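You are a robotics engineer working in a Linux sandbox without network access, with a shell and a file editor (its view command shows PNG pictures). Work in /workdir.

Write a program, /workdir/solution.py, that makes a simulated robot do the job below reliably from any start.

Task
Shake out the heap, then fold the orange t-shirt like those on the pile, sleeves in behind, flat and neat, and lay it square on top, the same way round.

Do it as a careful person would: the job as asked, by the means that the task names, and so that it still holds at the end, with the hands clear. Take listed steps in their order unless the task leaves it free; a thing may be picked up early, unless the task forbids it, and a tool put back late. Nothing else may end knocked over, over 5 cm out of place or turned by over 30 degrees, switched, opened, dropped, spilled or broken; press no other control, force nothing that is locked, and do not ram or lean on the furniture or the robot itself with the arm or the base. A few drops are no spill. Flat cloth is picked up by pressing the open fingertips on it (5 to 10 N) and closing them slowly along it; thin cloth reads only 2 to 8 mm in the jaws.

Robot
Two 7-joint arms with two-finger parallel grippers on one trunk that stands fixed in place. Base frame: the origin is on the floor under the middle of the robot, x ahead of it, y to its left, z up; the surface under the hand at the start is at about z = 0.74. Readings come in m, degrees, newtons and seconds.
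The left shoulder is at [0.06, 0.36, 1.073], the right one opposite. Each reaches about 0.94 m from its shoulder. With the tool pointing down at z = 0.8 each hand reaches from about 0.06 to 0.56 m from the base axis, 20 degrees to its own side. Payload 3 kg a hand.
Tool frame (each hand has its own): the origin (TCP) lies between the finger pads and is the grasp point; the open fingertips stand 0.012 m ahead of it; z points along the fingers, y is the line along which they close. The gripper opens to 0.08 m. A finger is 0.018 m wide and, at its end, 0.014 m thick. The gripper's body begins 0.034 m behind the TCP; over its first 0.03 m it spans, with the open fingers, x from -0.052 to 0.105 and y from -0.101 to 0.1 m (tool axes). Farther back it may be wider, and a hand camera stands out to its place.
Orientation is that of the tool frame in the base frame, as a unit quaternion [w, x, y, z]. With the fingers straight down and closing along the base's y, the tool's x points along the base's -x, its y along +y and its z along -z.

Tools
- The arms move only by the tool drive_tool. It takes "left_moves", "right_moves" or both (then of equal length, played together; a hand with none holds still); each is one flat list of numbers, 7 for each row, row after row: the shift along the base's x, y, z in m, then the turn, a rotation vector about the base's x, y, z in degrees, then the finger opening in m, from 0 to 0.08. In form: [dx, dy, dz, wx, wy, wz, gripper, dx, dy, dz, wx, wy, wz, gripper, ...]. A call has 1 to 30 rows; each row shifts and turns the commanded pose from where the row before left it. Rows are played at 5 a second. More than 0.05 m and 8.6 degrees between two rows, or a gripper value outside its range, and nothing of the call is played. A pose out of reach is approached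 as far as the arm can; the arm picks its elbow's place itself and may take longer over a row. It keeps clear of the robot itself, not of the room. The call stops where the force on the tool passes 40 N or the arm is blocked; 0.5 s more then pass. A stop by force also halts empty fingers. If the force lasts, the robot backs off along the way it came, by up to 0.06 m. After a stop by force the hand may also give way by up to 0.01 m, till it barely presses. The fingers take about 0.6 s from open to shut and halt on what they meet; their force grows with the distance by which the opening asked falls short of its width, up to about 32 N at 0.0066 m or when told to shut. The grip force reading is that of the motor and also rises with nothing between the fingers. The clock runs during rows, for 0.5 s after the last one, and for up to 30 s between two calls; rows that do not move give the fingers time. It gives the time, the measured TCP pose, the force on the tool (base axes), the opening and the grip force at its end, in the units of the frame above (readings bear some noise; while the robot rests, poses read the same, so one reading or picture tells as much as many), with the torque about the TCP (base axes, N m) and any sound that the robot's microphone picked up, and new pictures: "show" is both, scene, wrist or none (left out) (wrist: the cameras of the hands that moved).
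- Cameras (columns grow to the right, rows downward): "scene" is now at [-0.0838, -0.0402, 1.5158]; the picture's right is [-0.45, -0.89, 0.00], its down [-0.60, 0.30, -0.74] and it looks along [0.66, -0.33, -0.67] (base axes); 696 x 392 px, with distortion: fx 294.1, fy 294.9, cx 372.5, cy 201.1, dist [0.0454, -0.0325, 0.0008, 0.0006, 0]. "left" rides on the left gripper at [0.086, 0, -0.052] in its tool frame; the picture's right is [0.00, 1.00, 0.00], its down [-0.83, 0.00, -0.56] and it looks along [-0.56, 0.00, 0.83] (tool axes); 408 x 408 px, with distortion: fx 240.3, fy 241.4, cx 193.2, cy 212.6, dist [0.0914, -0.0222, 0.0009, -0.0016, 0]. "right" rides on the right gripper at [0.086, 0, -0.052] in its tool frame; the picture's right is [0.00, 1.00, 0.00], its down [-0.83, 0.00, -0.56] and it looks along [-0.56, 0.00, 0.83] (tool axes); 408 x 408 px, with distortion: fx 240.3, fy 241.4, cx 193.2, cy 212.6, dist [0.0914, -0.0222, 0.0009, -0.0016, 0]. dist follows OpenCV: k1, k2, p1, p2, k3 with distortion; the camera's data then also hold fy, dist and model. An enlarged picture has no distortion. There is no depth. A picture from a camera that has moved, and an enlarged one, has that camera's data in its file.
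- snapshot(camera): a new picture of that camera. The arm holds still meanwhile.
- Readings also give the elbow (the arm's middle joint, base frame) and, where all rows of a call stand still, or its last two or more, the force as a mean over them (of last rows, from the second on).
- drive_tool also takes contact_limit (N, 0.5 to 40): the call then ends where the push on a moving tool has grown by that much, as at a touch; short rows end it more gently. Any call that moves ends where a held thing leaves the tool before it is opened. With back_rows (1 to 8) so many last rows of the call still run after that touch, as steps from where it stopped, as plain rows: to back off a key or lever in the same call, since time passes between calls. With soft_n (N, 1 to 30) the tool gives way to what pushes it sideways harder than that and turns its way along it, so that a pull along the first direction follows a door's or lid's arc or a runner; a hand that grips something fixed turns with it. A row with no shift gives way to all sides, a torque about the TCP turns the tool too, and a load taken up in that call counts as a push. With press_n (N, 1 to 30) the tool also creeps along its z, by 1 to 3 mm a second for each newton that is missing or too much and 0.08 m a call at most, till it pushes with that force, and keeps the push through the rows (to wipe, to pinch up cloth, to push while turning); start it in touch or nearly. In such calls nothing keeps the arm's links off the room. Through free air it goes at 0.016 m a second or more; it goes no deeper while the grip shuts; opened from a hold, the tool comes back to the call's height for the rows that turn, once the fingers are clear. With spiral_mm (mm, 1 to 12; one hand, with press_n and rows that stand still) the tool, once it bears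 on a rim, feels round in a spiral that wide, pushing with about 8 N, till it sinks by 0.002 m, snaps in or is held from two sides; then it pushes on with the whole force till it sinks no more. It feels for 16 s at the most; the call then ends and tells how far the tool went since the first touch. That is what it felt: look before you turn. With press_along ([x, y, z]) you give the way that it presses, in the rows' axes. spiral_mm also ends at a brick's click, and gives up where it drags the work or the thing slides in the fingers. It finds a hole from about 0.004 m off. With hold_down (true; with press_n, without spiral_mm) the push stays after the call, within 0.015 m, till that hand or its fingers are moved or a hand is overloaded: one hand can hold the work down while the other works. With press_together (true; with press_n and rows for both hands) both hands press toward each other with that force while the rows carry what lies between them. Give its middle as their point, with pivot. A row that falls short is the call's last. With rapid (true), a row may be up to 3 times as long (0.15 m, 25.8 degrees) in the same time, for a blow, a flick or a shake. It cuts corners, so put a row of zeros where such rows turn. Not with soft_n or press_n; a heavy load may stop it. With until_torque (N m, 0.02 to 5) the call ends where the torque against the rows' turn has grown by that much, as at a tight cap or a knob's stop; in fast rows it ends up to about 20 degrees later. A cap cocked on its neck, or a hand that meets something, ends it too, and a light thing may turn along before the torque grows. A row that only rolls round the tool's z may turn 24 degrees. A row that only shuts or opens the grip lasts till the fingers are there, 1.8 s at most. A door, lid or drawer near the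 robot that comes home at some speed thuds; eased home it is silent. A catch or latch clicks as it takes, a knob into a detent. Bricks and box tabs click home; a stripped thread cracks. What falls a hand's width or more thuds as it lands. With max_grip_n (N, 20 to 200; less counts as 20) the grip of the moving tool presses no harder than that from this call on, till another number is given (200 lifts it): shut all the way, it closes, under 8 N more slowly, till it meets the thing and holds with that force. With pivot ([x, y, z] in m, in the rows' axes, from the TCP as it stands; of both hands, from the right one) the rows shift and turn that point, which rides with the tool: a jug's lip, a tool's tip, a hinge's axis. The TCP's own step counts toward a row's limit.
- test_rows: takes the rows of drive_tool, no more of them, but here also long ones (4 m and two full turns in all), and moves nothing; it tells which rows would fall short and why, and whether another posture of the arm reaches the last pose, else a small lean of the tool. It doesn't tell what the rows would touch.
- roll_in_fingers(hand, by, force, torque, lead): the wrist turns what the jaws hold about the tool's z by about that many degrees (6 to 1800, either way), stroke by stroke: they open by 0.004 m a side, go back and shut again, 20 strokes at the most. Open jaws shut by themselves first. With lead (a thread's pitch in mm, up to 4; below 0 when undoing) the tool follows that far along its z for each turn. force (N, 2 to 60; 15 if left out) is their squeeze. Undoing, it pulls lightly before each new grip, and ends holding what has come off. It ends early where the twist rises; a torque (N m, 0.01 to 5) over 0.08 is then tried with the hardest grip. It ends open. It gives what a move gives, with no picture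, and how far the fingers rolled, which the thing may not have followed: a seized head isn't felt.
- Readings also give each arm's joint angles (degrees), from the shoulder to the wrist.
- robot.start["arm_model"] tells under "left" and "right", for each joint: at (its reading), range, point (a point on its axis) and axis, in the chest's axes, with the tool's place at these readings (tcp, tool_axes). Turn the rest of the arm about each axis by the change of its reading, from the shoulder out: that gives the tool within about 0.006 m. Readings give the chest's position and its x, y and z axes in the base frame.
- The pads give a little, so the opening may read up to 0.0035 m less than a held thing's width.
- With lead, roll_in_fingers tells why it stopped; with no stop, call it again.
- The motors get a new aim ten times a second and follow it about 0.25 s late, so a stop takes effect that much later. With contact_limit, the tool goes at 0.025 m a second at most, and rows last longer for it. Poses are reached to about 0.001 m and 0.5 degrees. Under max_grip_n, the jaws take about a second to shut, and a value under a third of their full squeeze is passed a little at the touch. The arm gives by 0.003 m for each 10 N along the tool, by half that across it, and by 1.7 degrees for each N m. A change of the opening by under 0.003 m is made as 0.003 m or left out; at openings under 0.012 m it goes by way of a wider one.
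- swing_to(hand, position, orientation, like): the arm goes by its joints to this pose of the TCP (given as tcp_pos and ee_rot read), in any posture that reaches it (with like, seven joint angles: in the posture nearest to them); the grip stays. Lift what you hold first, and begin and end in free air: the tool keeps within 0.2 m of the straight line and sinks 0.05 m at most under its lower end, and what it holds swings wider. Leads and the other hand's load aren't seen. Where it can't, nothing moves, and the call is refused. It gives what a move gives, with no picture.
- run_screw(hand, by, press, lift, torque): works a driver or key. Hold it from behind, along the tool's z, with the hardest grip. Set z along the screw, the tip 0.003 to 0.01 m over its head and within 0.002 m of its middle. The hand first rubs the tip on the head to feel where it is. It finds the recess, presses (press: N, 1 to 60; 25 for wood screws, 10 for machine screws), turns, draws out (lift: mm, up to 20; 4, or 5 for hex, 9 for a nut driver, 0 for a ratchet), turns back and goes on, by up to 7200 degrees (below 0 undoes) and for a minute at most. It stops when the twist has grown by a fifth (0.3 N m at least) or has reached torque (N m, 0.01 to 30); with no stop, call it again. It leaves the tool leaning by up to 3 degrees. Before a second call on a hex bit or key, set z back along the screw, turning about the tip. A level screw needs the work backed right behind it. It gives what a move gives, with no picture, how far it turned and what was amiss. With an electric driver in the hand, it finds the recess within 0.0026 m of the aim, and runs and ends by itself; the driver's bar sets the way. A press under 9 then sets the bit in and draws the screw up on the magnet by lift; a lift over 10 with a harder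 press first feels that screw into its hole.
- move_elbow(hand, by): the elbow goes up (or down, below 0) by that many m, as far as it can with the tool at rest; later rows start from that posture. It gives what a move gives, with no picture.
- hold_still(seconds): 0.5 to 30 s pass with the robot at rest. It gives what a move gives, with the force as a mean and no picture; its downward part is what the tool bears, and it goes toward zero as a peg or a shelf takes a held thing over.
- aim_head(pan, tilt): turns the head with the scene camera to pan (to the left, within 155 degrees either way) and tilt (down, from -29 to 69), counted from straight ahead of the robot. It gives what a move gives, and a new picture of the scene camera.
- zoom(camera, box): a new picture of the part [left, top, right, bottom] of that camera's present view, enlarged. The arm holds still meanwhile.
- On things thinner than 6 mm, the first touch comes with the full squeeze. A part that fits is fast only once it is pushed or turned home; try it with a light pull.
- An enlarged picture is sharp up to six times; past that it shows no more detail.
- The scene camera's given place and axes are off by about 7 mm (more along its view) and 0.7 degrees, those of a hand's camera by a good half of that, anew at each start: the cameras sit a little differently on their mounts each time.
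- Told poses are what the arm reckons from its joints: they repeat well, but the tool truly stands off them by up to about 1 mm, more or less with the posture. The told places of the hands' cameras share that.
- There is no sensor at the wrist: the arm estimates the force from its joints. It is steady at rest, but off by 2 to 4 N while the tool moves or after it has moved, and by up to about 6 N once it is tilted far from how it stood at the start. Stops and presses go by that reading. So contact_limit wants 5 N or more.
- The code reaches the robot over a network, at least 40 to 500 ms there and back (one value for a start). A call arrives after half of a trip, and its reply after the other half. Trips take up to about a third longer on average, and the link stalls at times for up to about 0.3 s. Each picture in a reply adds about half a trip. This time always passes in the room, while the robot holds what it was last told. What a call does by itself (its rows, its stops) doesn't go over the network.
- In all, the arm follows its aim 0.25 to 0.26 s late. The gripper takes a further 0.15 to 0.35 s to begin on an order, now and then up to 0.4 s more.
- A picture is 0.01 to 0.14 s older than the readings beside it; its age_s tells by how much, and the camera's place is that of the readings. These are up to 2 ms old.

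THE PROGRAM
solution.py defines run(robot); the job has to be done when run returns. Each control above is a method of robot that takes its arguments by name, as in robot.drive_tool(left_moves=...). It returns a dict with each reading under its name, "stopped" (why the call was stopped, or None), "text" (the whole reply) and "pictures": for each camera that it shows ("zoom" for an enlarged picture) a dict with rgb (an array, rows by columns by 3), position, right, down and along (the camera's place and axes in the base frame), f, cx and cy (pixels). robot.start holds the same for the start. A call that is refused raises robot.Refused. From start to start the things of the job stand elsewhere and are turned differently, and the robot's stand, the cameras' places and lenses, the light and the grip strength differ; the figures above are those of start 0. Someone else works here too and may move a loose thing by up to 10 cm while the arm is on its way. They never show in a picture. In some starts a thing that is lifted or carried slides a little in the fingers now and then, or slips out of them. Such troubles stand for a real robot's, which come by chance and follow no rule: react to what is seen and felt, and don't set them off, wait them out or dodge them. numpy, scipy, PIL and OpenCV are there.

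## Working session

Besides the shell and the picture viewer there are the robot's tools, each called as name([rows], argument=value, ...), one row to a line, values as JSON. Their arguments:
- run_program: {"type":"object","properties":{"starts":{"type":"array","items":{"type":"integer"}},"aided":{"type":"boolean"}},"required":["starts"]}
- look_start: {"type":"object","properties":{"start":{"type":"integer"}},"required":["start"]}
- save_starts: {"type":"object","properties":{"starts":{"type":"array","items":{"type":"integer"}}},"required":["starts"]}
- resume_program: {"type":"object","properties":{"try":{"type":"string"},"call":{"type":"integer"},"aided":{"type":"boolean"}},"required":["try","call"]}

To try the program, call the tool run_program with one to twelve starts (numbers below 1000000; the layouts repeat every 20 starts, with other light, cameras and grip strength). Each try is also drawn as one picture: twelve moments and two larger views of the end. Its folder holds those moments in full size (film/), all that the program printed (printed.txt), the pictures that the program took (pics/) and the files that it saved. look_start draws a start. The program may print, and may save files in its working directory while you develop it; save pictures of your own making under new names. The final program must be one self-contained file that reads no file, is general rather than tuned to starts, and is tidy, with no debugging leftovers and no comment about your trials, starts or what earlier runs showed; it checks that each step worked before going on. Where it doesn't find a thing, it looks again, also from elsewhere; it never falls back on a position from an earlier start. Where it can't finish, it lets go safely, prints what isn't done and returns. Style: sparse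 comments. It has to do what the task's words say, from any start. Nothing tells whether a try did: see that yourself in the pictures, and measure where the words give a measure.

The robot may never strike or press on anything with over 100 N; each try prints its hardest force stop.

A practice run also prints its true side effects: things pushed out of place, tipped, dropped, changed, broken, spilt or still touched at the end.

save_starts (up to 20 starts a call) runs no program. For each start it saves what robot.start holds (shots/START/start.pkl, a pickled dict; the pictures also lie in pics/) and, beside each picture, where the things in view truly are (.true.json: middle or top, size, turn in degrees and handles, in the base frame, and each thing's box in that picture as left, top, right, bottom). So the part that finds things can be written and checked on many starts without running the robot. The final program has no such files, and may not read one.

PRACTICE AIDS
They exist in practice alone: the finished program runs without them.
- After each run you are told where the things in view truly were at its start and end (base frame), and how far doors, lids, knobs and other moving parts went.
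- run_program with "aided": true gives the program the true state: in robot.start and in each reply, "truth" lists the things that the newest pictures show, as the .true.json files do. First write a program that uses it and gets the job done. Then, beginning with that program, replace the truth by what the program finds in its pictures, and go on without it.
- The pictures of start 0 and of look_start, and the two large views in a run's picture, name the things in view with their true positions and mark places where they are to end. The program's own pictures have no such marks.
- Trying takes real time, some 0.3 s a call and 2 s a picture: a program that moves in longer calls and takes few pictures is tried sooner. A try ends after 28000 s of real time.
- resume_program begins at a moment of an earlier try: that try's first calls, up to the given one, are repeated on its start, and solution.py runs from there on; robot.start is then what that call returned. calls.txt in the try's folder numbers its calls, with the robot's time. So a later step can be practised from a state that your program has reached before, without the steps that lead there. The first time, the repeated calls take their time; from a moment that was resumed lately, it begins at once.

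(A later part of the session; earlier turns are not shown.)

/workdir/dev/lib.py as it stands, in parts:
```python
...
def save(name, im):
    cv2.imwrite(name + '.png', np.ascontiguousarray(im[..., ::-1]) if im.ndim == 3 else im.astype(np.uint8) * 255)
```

```bash
cd /workdir; for s in 0 2 3 5; do echo == $s; ls -l --time-style=full-iso runs/004_start$s | awk '{print $7,$9}' | tr '\n' ' '; echo; grep -v truth runs/004_start$s/printed.txt | cut -c1-220 | sed 's/time:.*left_torque//' | head -24; done; cat > dev/sheet.py <<'EOF'
import sys, glob
from PIL import Image, ImageDraw
# usage: sheet.py out cols width files...
out,cols,w=sys.argv[1],int(sys.argv[2]),int(sys.argv[3])
fs=[f for g in sys.argv[4:] for f in sorted(glob.glob(g))]
ims=[Image.open(f).convert('RGB') for f in fs]
ims=[i.resize((w,int(i.height*w/i.width)),Image.LANCZOS) for i in ims]
rows=[ims[i:i+cols] for i in range(0,len(ims),cols)]
W=Image.new('RGB',(w*cols,sum(max(i.height for i in r) for r in rows)))
y=0;k=0
for r in rows:
    for j,i in enumerate(r):
        W.paste(i,(j*w,y)); ImageDraw.Draw(W).text((j*w+2,y+2),fs[k].replace('runs/','').replace('/pics','').replace('.png',''),fill=(255,255,0)); k+=1
    y+=max(i.height for i in r)
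W.save(out)
EOF
python3 dev/sheet.py pics/a.png 4 480 'runs/004_start0/pics/*scene.png'
```

```text
== 0
  00:00:00.000000000 calls.txt 18:42:33.457489463 film 00:00:00.000000000 film.png 18:41:23.602613061 pics 18:41:23.613486124 printed.txt 18:27:01.959136214 solution.py 18:30:08.269453839 tip0.png 18:34:18.549465803 tip1.png 18:35:50.285470189 tip2.png 18:38:59.945479256 tip3.png 
[13.5] hang 0.444: l [0.45, 0.5, 1.0497] o=0.08 f=[0.0, -0.7, -1.0] r [0.5202, -0.0506, 1.4494] o=0.011 f=[0.2, -2.5, -2.3]
[16.9] shaken 0.474: l [0.4502, 0.5, 1.0499] o=0.08 f=[-0.5, -0.1, 0.3] r [0.5204, -0.0503, 1.4496] o=0.011 f=[3.0, -1.4, -2.4]
[23.3] tip [ 0.54173442 -0.04108401]: l [0.4503, 0.5001, 1.0499] o=0.08 f=[-0.2, 0.1, 0.3] r [0.5496, -0.2497, 0.9939] o=0.011 f=[1.4, -0.6, -1.7]
[34.7] pinched : [-0.01, -0.29, 0.01]|left_ope: l [
[35.6] lifted: l [0.5411, -0.0406, 0.8103] o=0.0026 f=[-0.8, 0.5, -1.4] r [0.5499, -0.2495, 0.9936] o=0.011 f=[1.4, -0.9, -2.2]
[44.9] hang 0.777: l [0.5196, -0.0501, 1.7198] o=0.0025 f=[-0.6, -0.2, -2.1] r [0.4504, -0.5007, 1.0504] o=0.08 f=[0.2, 0.3, -1.6]
[52.6] shaken 0.765: l [0.5291, -0.0493, 1.7182] o=0.0024 f=[-0.9, -0.9, -2.6] r [0.4504, -0.5004, 1.0503] o=0.08 f=[-0.7, 0.6, -1.7]
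  short left [0.55  0.08  1.285] [ 0.5426 -0.1906  1.5723] [44.8, 31.6, 20.0, 25.8, -33.3, 60.7, 19.1] time: 55.3 | left_tcp_pos: [0.5426, -0.1906, 1.5723] | left_ee_rot: [0.518, 0.253, 0.8, -0.165] | left_force: [-0.1, 
[56.6] tip [ 0.77769957 -0.35191416]: l [0.5428, -0.1907, 1.5721] o=0.0024 f=[-0.4, -0.9, -1.8] r [0.4504, -0.5008, 1.0504] o=0.08 f=[-0.3, 1.7, -0.4]
[63.2] pinched : [-0.01, -0.03, 0.04]|left: l [
[64.1] lifted: l [0.5426, -0.1904, 1.5724] o=0.0024 f=[0.9, -1.3, -3.2] r [0.7776, -0.3533, 0.8104] o=0.0 f=[-0.1, 0.5, -2.0]
[76.0] hang 1.002: l [0.4502, 0.4999, 1.0492] o=0.08 f=[-0.1, -0.2, -1.5] r [0.5207, -0.0511, 1.7184] o=0.0 f=[1.9, -2.1, -1.0]
[81.5] shaken 1.002: l [0.4505, 0.4999, 1.0495] o=0.08 f=[-1.7, -0.6, 0.0] r [0.52, -0.0504, 1.7192] o=0.0 f=[1.4, -2.1, 0.0]
  short right [ 0.55  -0.25   1.522] [ 0.5276 -0.0184  1.7273] [-106.9, -26.3, 87.0, 29.4, 62.5, 68.7, -10.2] time: 83.0 | left_tcp_pos: [0.4503, 0.4997, 1.0496] | left_ee_rot: [0.0, 0.002, 1.0, 0.002] | left_force: [-0.
[84.3] tip [0.5778567  0.09523364]: l [0.4504, 0.4997, 1.0495] o=0.08 f=[-0.6, -1.0, -0.6] r [0.5279, -0.0184, 1.7271] o=0.0 f=[1.0, -0.9, -1.5]
[95.1] pinched : [-0.04, -0.03, 0.02]|left_openi: l [
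[96.0] lifted: l [0.5776, 0.0954, 0.8101] o=0.0025 f=[0.9, -0.2, -0.7] r [0.5284, -0.0185, 1.7269] o=0.0 f=[1.8, -0.8, -1.5]
[107.0] hang 0.747: l [0.5203, -0.0483, 1.7198] o=0.0024 f=[-2.0, -1.2, -2.3] r [0.4507, -0.498, 1.0492] o=0.0796 f=[0.7, 0.6, -0.7]
[113.5] shaken 0.735: l [0.531, -0.0472, 1.7188] o=0.0023 f=[-1.5, -1.6, -2.1] r [0.4504, -0.4979, 1.0495] o=0.0796 f=[-0.1, 1.1, -0.8]
[119.9] tip [ 0.5570581  -0.25340061]: l [0.5505, 0.0792, 1.2547] o=0.0023 f=[-1.3, -1.2, -1.9] r [0.4506, -0.4979, 1.0493] o=0.0796 f=[-0.1, 1.9, -1.7]
[126.4] pinched : [-0.06, -0.31, 0.15]|left: l 
[127.4] lifted: l [0.5506, 0.0791, 1.2546] o=0.0023 f=[-0.5, -0.5, -2.2] r [0.5567, -0.2546, 0.8145] o=0.008 f=[1.1, 0.4, -3.0]
[134.4] wide 0.3: l [0.5005, 0.3006, 1.3997] o=0.0023 f=[-2.0, -2.3, -0.9] r [0.4998, -0.3006, 1.4005] o=0.0079 f=[0.5, -0.4, -2.7]
[135.8] wide 0.36: l [0.4995, 0.3599, 1.4001] o=0.0024 f=[-1.1, -3.5, -0.2] r [0.4996, -0.3593, 1.3998] o=0.0079 f=[2.2, 1.6, -2.2]
== 2
  00:00:00.000000000 calls.txt 18:44:50.377496009 film 00:00:00.000000000 film.png 18:44:05.235422372 pics 18:44:05.249493851 printed.txt 18:27:03.502645284 solution.py 18:30:44.705455580 tip0.png 18:35:31.017469268 tip1.png 18:37:10.445474021 tip2.png 18:41:41.953487001 tip3.png 
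[15.2] hang 0.366: l [0.4497, 0.4998, 1.05] o=0.0799 f=[2.0, 0.1, -0.4] r [0.5201, -0.0494, 1.4492] o=0.0092 f=[1.6, 0.3, -2.4]
[19.1] shaken 0.399: l [0.4502, 0.4995, 1.0502] o=0.0799 f=[0.5, 0.7, -0.6] r [0.5204, -0.0492, 1.4491] o=0.0092 f=[1.9, -0.7, -1.4]
[26.2] tip [ 0.55124739 -0.02059582]: l [0.4502, 0.4997, 1.0501] o=0.0799 f=[0.5, -1.9, -0.7] r [0.5489, -0.2496, 0.9186] o=0.0092 f=[0.9, -1.0, -0.3]
[33.8] pinched : [0.11, -0.14, -0.01]|left_ope: l [
[34.9] lifted: l [0.5509, -0.0206, 0.8144] o=0.005 f=[0.5, -1.2, -0.8] r [0.5494, -0.2495, 0.9181] o=0.0092 f=[0.4, -0.9, -1.3]
[44.0] hang 0.621: l [0.5196, -0.0505, 1.7201] o=0.0046 f=[3.1, 2.4, -4.5] r [0.4502, -0.5001, 1.0497] o=0.0799 f=[0.4, -1.0, -0.8]
[52.6] shaken 0.621: l [0.5238, -0.051, 1.7194] o=0.0046 f=[2.0, 3.0, -4.1] r [0.4499, -0.5, 1.0494] o=0.0799 f=[0.7, 1.1, -1.3]
[58.9] tip [ 0.71334177 -0.09926944]: l [0.5491, 0.0807, 1.141] o=0.0046 f=[2.4, 1.1, -3.8] r [0.4501, -0.4997, 1.0494] o=0.0799 f=[0.5, -0.6, -1.6]
[65.1] pinched : [-0.21, 0.21, -0.31]|left_op: l [
[66.2] lifted: l [0.549, 0.0805, 1.1416] o=0.0043 f=[0.5, 1.2, -3.6] r [0.7129, -0.0995, 0.8123] o=0.0 f=[0.2, 0.9, -2.5]
[76.3] hang 0.990: l [0.4509, 0.5, 1.0494] o=0.0795 f=[1.0, -0.2, 0.9] r [0.5202, -0.0501, 1.7217] o=0.0 f=[1.6, -1.2, -1.9]
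[81.7] shaken 0.990: l [0.451, 0.5008, 1.0496] o=0.0795 f=[1.3, 0.7, -0.1] r [0.5203, -0.05, 1.7213] o=0.0 f=[1.7, 0.1, -1.3]
  short right [ 0.55 -0.25  1.51] [ 0.5273 -0.0159  1.7255] [-106.3, -28.9, 78.6, 30.2, 70.9, 70.3, -11.2] time: 83.2 | left_tcp_pos: [0.4507, 0.501, 1.0495] | left_ee_rot: [0.0, 0.0, 1.0, 0.001] | left_force: [1.6, 0.4,
[84.5] tip [0.63346435 0.19142957]: l [0.4508, 0.5007, 1.0495] o=0.0795 f=[1.8, 0.1, 0.9] r [0.5279, -0.0166, 1.7256] o=0.0 f=[2.2, 1.0, -1.8]
[90.8] pinched : [0.18, 0.2, 0.08]|left_open: l [
[91.8] lifted: l [0.6334, 0.1919, 0.8199] o=0.0079 f=[3.3, 1.3, -1.2] r [0.5286, -0.0164, 1.7258] o=0.0 f=[2.1, -0.1, -1.6]
[103.8] hang 0.582: l [0.5211, -0.0488, 1.7205] o=0.0073 f=[2.0, 3.0, -3.4] r [0.4505, -0.4992, 1.0498] o=0.0799 f=[1.2, 0.4, -0.1]
[113.1] shaken 0.585: l [0.5296, -0.0499, 1.7184] o=0.0073 f=[2.9, 3.3, -4.5] r [0.4506, -0.4995, 1.05] o=0.0799 f=[0.5, 2.6, 0.0]
[120.1] tip [ 0.5050303  -0.27234848]: l [0.5497, 0.0798, 1.1044] o=0.0073 f=[2.7, 1.3, -4.9] r [0.4506, -0.4995, 1.05] o=0.0799 f=[0.8, 1.2, 0.3]
[131.9] pinched : [-0.21, -0.01, -0.21]|left_o: l 
[133.4] lifted: l [0.5503, 0.0791, 1.1052] o=0.0073 f=[1.8, 0.4, -3.8] r [0.5046, -0.2725, 0.8116] o=0.0036 f=[0.8, 0.5, -0.6]
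[141.4] wide 0.3: l [0.4997, 0.3, 1.3996] o=0.0073 f=[1.1, 0.1, -2.5] r [0.5004, -0.3002, 1.4001] o=0.0036 f=[1.1, 1.0, -1.7]
[142.9] wide 0.36: l [0.4997, 0.3575, 1.399] o=0.0076 f=[1.8, -7.9, -3.7] r [0.4992, -0.3574, 1.3994] o=0.0036 f=[1.0, 8.5, -3.1]
== 3
  00:00:00.000000000 calls.txt 18:38:02.237476497 film 00:00:00.000000000 film.png 18:37:22.899462586 pics 18:37:22.949474619 printed.txt 18:27:04.192244662 solution.py 18:30:15.409454180 tip0.png 18:33:37.277463830 tip1.png 
[14.6] hang 0.423: l [0.4501, 0.5003, 1.0501] o=0.0801 f=[-0.4, 0.1, 0.1] r [0.52, -0.0511, 1.4492] o=0.0101 f=[0.4, 2.6, -3.5]
[18.3] shaken 0.438: l [0.4497, 0.4997, 1.0501] o=0.0801 f=[-0.6, 0.1, 0.0] r [0.5199, -0.0504, 1.4493] o=0.0101 f=[1.4, 2.0, -2.3]
[24.9] tip [0.52311785 0.02674074]: l [0.4497, 0.4997, 1.0501] o=0.0801 f=[-1.5, 0.7, -0.9] r [0.5502, -0.2505, 0.9577] o=0.0101 f=[-0.2, 1.8, -2.2]
[32.0] pinched : [0.02, -0.02, -0.08]|left_: l [
[33.0] lifted: l [0.5238, 0.0273, 0.8107] o=0.0034 f=[0.0, -0.9, -0.1] r [0.5503, -0.2505, 0.9576] o=0.0101 f=[-0.2, 1.9, -1.8]
[42.1] hang 0.801: l [0.52, -0.049, 1.7201] o=0.0034 f=[2.7, -0.5, -1.2] r [0.4504, -0.4998, 1.0502] o=0.0801 f=[-1.3, -0.4, -1.1]
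[49.8] shaken 0.795: l [0.5296, -0.0484, 1.7181] o=0.0031 f=[2.2, -0.8, -1.2] r [0.4504, -0.4999, 1.0502] o=0.0801 f=[-0.2, -1.0, 0.3]
  short left [0.55  0.08  1.315] [ 0.5345 -0.1141  1.6589] [42.5, 23.6, 11.8, 27.8, -23.0, 57.0, 13.5] time: 51.7 | left_tcp_pos: [0.5345, -0.1141, 1.6589] | left_ee_rot: [0.572, 0.241, 0.764, -0.178] | left_force: [1.3,
[53.0] tip [ 0.77763 -0.1767 ]: l [0.5349, -0.1148, 1.6588] o=0.0031 f=[1.6, -1.5, -1.4] r [0.4506, -0.4998, 1.0501] o=0.0801 f=[-0.7, -0.6, -0.2]
[58.8] pinched : [-0.13, -0.36, -0.73]|left: l [
[59.8] lifted: l [0.5352, -0.1145, 1.6587] o=0.0031 f=[1.8, -0.3, -0.8] r [0.7773, -0.1763, 0.8086] o=0.0 f=[0.7, 0.1, -1.1]
[70.8] hang 0.924: l [0.4492, 0.4981, 1.0508] o=0.0801 f=[-0.4, -0.2, 0.0] r [0.5201, -0.0501, 1.7197] o=0.0 f=[1.5, 2.5, -2.8]
[76.5] shaken 0.921: l [0.449, 0.498, 1.0509] o=0.0801 f=[-1.3, -1.0, 0.3] r [0.5198, -0.0505, 1.7198] o=0.0 f=[0.9, 1.4, -2.4]
  short right [ 0.55  -0.25   1.441] [0.535  0.0146 1.6943] [-113.1, -27.8, 97.6, 24.2, 56.5, 71.7, -5.8] time: 78.7 | left_tcp_pos: [0.4493, 0.4981, 1.0508] | left_ee_rot: [0.001, 0.002, 1.0, -0.002] | left_force: [0.7,
Traceback (most recent call last):
  File "solution.py", line 246, in run
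    m = blobs(m, 200)[0]
        ~~~~~~~~~~~~~^^^
IndexError: list index out of range
== 5
  00:00:00.000000000 calls.txt 18:44:54.673496214 film 00:00:00.000000000 film.png 18:44:07.595256599 pics 18:44:07.613493964 printed.txt 18:27:04.031374032 solution.py 18:30:29.357454847 tip0.png 18:36:05.781470930 tip1.png 18:40:23.681483259 tip2.png 18:41:38.149486819 tip3.png 
[14.4] hang 0.345: l [0.4502, 0.4999, 1.0496] o=0.0802 f=[-2.2, 0.6, 0.2] r [0.5203, -0.0508, 1.4498] o=0.0095 f=[-4.0, 4.5, 1.4]
[18.0] shaken 0.402: l [0.4506, 0.5001, 1.0493] o=0.0802 f=[-1.6, 0.8, -0.1] r [0.5204, -0.0503, 1.4496] o=0.0095 f=[-4.5, 4.0, 0.7]
[25.2] tip [ 0.56165601 -0.02813699]: l [0.45, 0.5002, 1.0495] o=0.0802 f=[-0.6, 0.7, -1.6] r [0.5496, -0.2503, 0.9222] o=0.0095 f=[-4.2, 4.6, 0.6]
[37.7] pinched : [0.07, 0.03, -0.06]|left_openi: l [
[38.7] lifted: l [0.5608, -0.0274, 0.8144] o=0.0068 f=[0.1, 2.0, -2.5] r [0.5497, -0.2504, 0.9221] o=0.0095 f=[-4.4, 4.6, 0.5]
[47.6] hang 0.603: l [0.5197, -0.0505, 1.7198] o=0.0065 f=[-1.2, 1.7, -2.0] r [0.4497, -0.4995, 1.0499] o=0.0802 f=[-1.5, 2.2, 0.0]
[56.2] shaken 0.600: l [0.524, -0.0504, 1.7195] o=0.0065 f=[-2.9, 1.1, -1.4] r [0.4494, -0.5003, 1.0502] o=0.0802 f=[-2.0, 2.3, 0.3]
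[62.5] tip [ 0.60695944 -0.10880423]: l [0.549, 0.0796, 1.1188] o=0.0065 f=[-2.1, 1.9, -0.1] r [0.4498, -0.4996, 1.0503] o=0.0802 f=[-2.5, 1.2, -0.2]
[79.1] pinched : [0.13, 0.06, 0.01]|left_ope: l [
[80.6] lifted: l [0.5492, 0.0802, 1.1191] o=0.0065 f=[-1.8, 2.4, -1.1] r [0.6073, -0.1095, 0.8189] o=0.0053 f=[-1.2, 2.2, -3.0]
  short right [ 0.52 -0.05  1.72] [ 0.5922 -0.1011  0.9457] [-83.6, -49.1, 100.2, 119.2, 66.5, 60.0, -88.2] time: 84.5 | left_tcp_pos: [0.488, 0.2959, 1.1392] | left_ee_rot: [0.374, 0.203, 0.898, -0.117] | left_force: [-
  short left [0.45 0.5  1.05] [0.488  0.2959 1.1392] [13.8, -18.8, -21.2, 132.8, -140.6, -33.0, 118.4] time: 84.5 | left_tcp_pos: [0.488, 0.2959, 1.1392] | left_ee_rot: [0.374, 0.203, 0.898, -0.117] | left_force: [-3.0, 
[85.9] hang 0.315: l [0.4878, 0.2954, 1.1391] o=0.0798 f=[-3.1, 1.8, 1.4] r [0.5924, -0.1012, 0.9465] o=0.0053 f=[-1.3, 0.8, -0.4]
[89.4] shaken 0.318: l [0.4878, 0.295, 1.1392] o=0.0798 f=[-1.9, 1.2, -0.3] r [0.5926, -0.1015, 0.9466] o=0.0053 f=[-1.9, 0.5, 0.5]
[95.0] tip [0.64246349 0.17449524]: l [0.4877, 0.2948, 1.1393] o=0.0798 f=[-2.4, 1.7, -0.2] r [0.5501, -0.2496, 0.8375] o=0.0049 f=[-3.0, 4.9, 0.2]
  short left [0.642 0.174 0.764] [0.5414 0.2528 1.0264] [130.0, -10.6, -125.1, 117.8, -160.5, -32.7, 119.1] time: 97.4 | left_tcp_pos: [0.5414, 0.2528, 1.0264] | left_ee_rot: [0.257, 0.4, 0.876, -0.078] | left_force: [-0
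[101.2] pinched : [0.08, -0.09, 0.11]|left_op: l 
  short left [0.545 0.249 1.079] [0.545  0.2493 1.0295] [131.9, -10.6, -126.6, 117.0, -160.3, -32.7, 118.9] time: 102.0 | left_tcp_pos: [0.545, 0.2493, 1.0295] | left_ee_rot: [0.262, 0.403, 0.873, -0.077] | left_force: [
[102.0] lifted: l [0.545, 0.2493, 1.0295] o=0.0 f=[-1.5, 0.7, -2.0] r [0.5501, -0.2496, 0.8373] o=0.0049 f=[-4.7, 3.6, 1.1]
  short left [ 0.52 -0.05  1.72] [0.5438 0.2434 1.0342] [133.5, -9.5, -127.7, 116.9, -159.6, -33.1, 119.9] time: 106.2 | left_tcp_pos: [0.5438, 0.2434, 1.0342] | left_ee_rot: [0.262, 0.399, 0.875, -0.076] | left_force: [
  short right [ 0.45 -0.5   1.05] [ 0.4948 -0.4115  0.9059] [-98.3, -69.9, 90.6, 162.0, 132.8, 94.7, -116.0] time: 106.2 | left_tcp_pos: [0.5438, 0.2434, 1.0342] | left_ee_rot: [0.262, 0.399, 0.875, -0.076] | left_force:
[107.5] hang 0.336: l [0.5438, 0.2437, 1.0342] o=0.0 f=[-2.9, 1.4, -0.8] r [0.4948, -0.4112, 0.9056] o=0.0794 f=[-3.4, 5.5, 1.7]
[111.5] shaken 0.357: l [0.5624, 0.2433, 1.0325] o=0.0 f=[-1.3, 1.7, 0.1] r [0.4944, -0.4112, 0.9056] o=0.0794 f=[-3.3, 3.5, 1.4]
  short left [0.55  0.08  0.877] [0.5595 0.1662 1.0439] [163.4, -7.6, -151.8, 115.8, -149.0, -27.4, 119.3] time: 112.7 | left_tcp_pos: [0.5595, 0.1662, 1.0439] | left_ee_rot: [0.31, 0.378, 0.868, -0.089] | left_force: [-
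```

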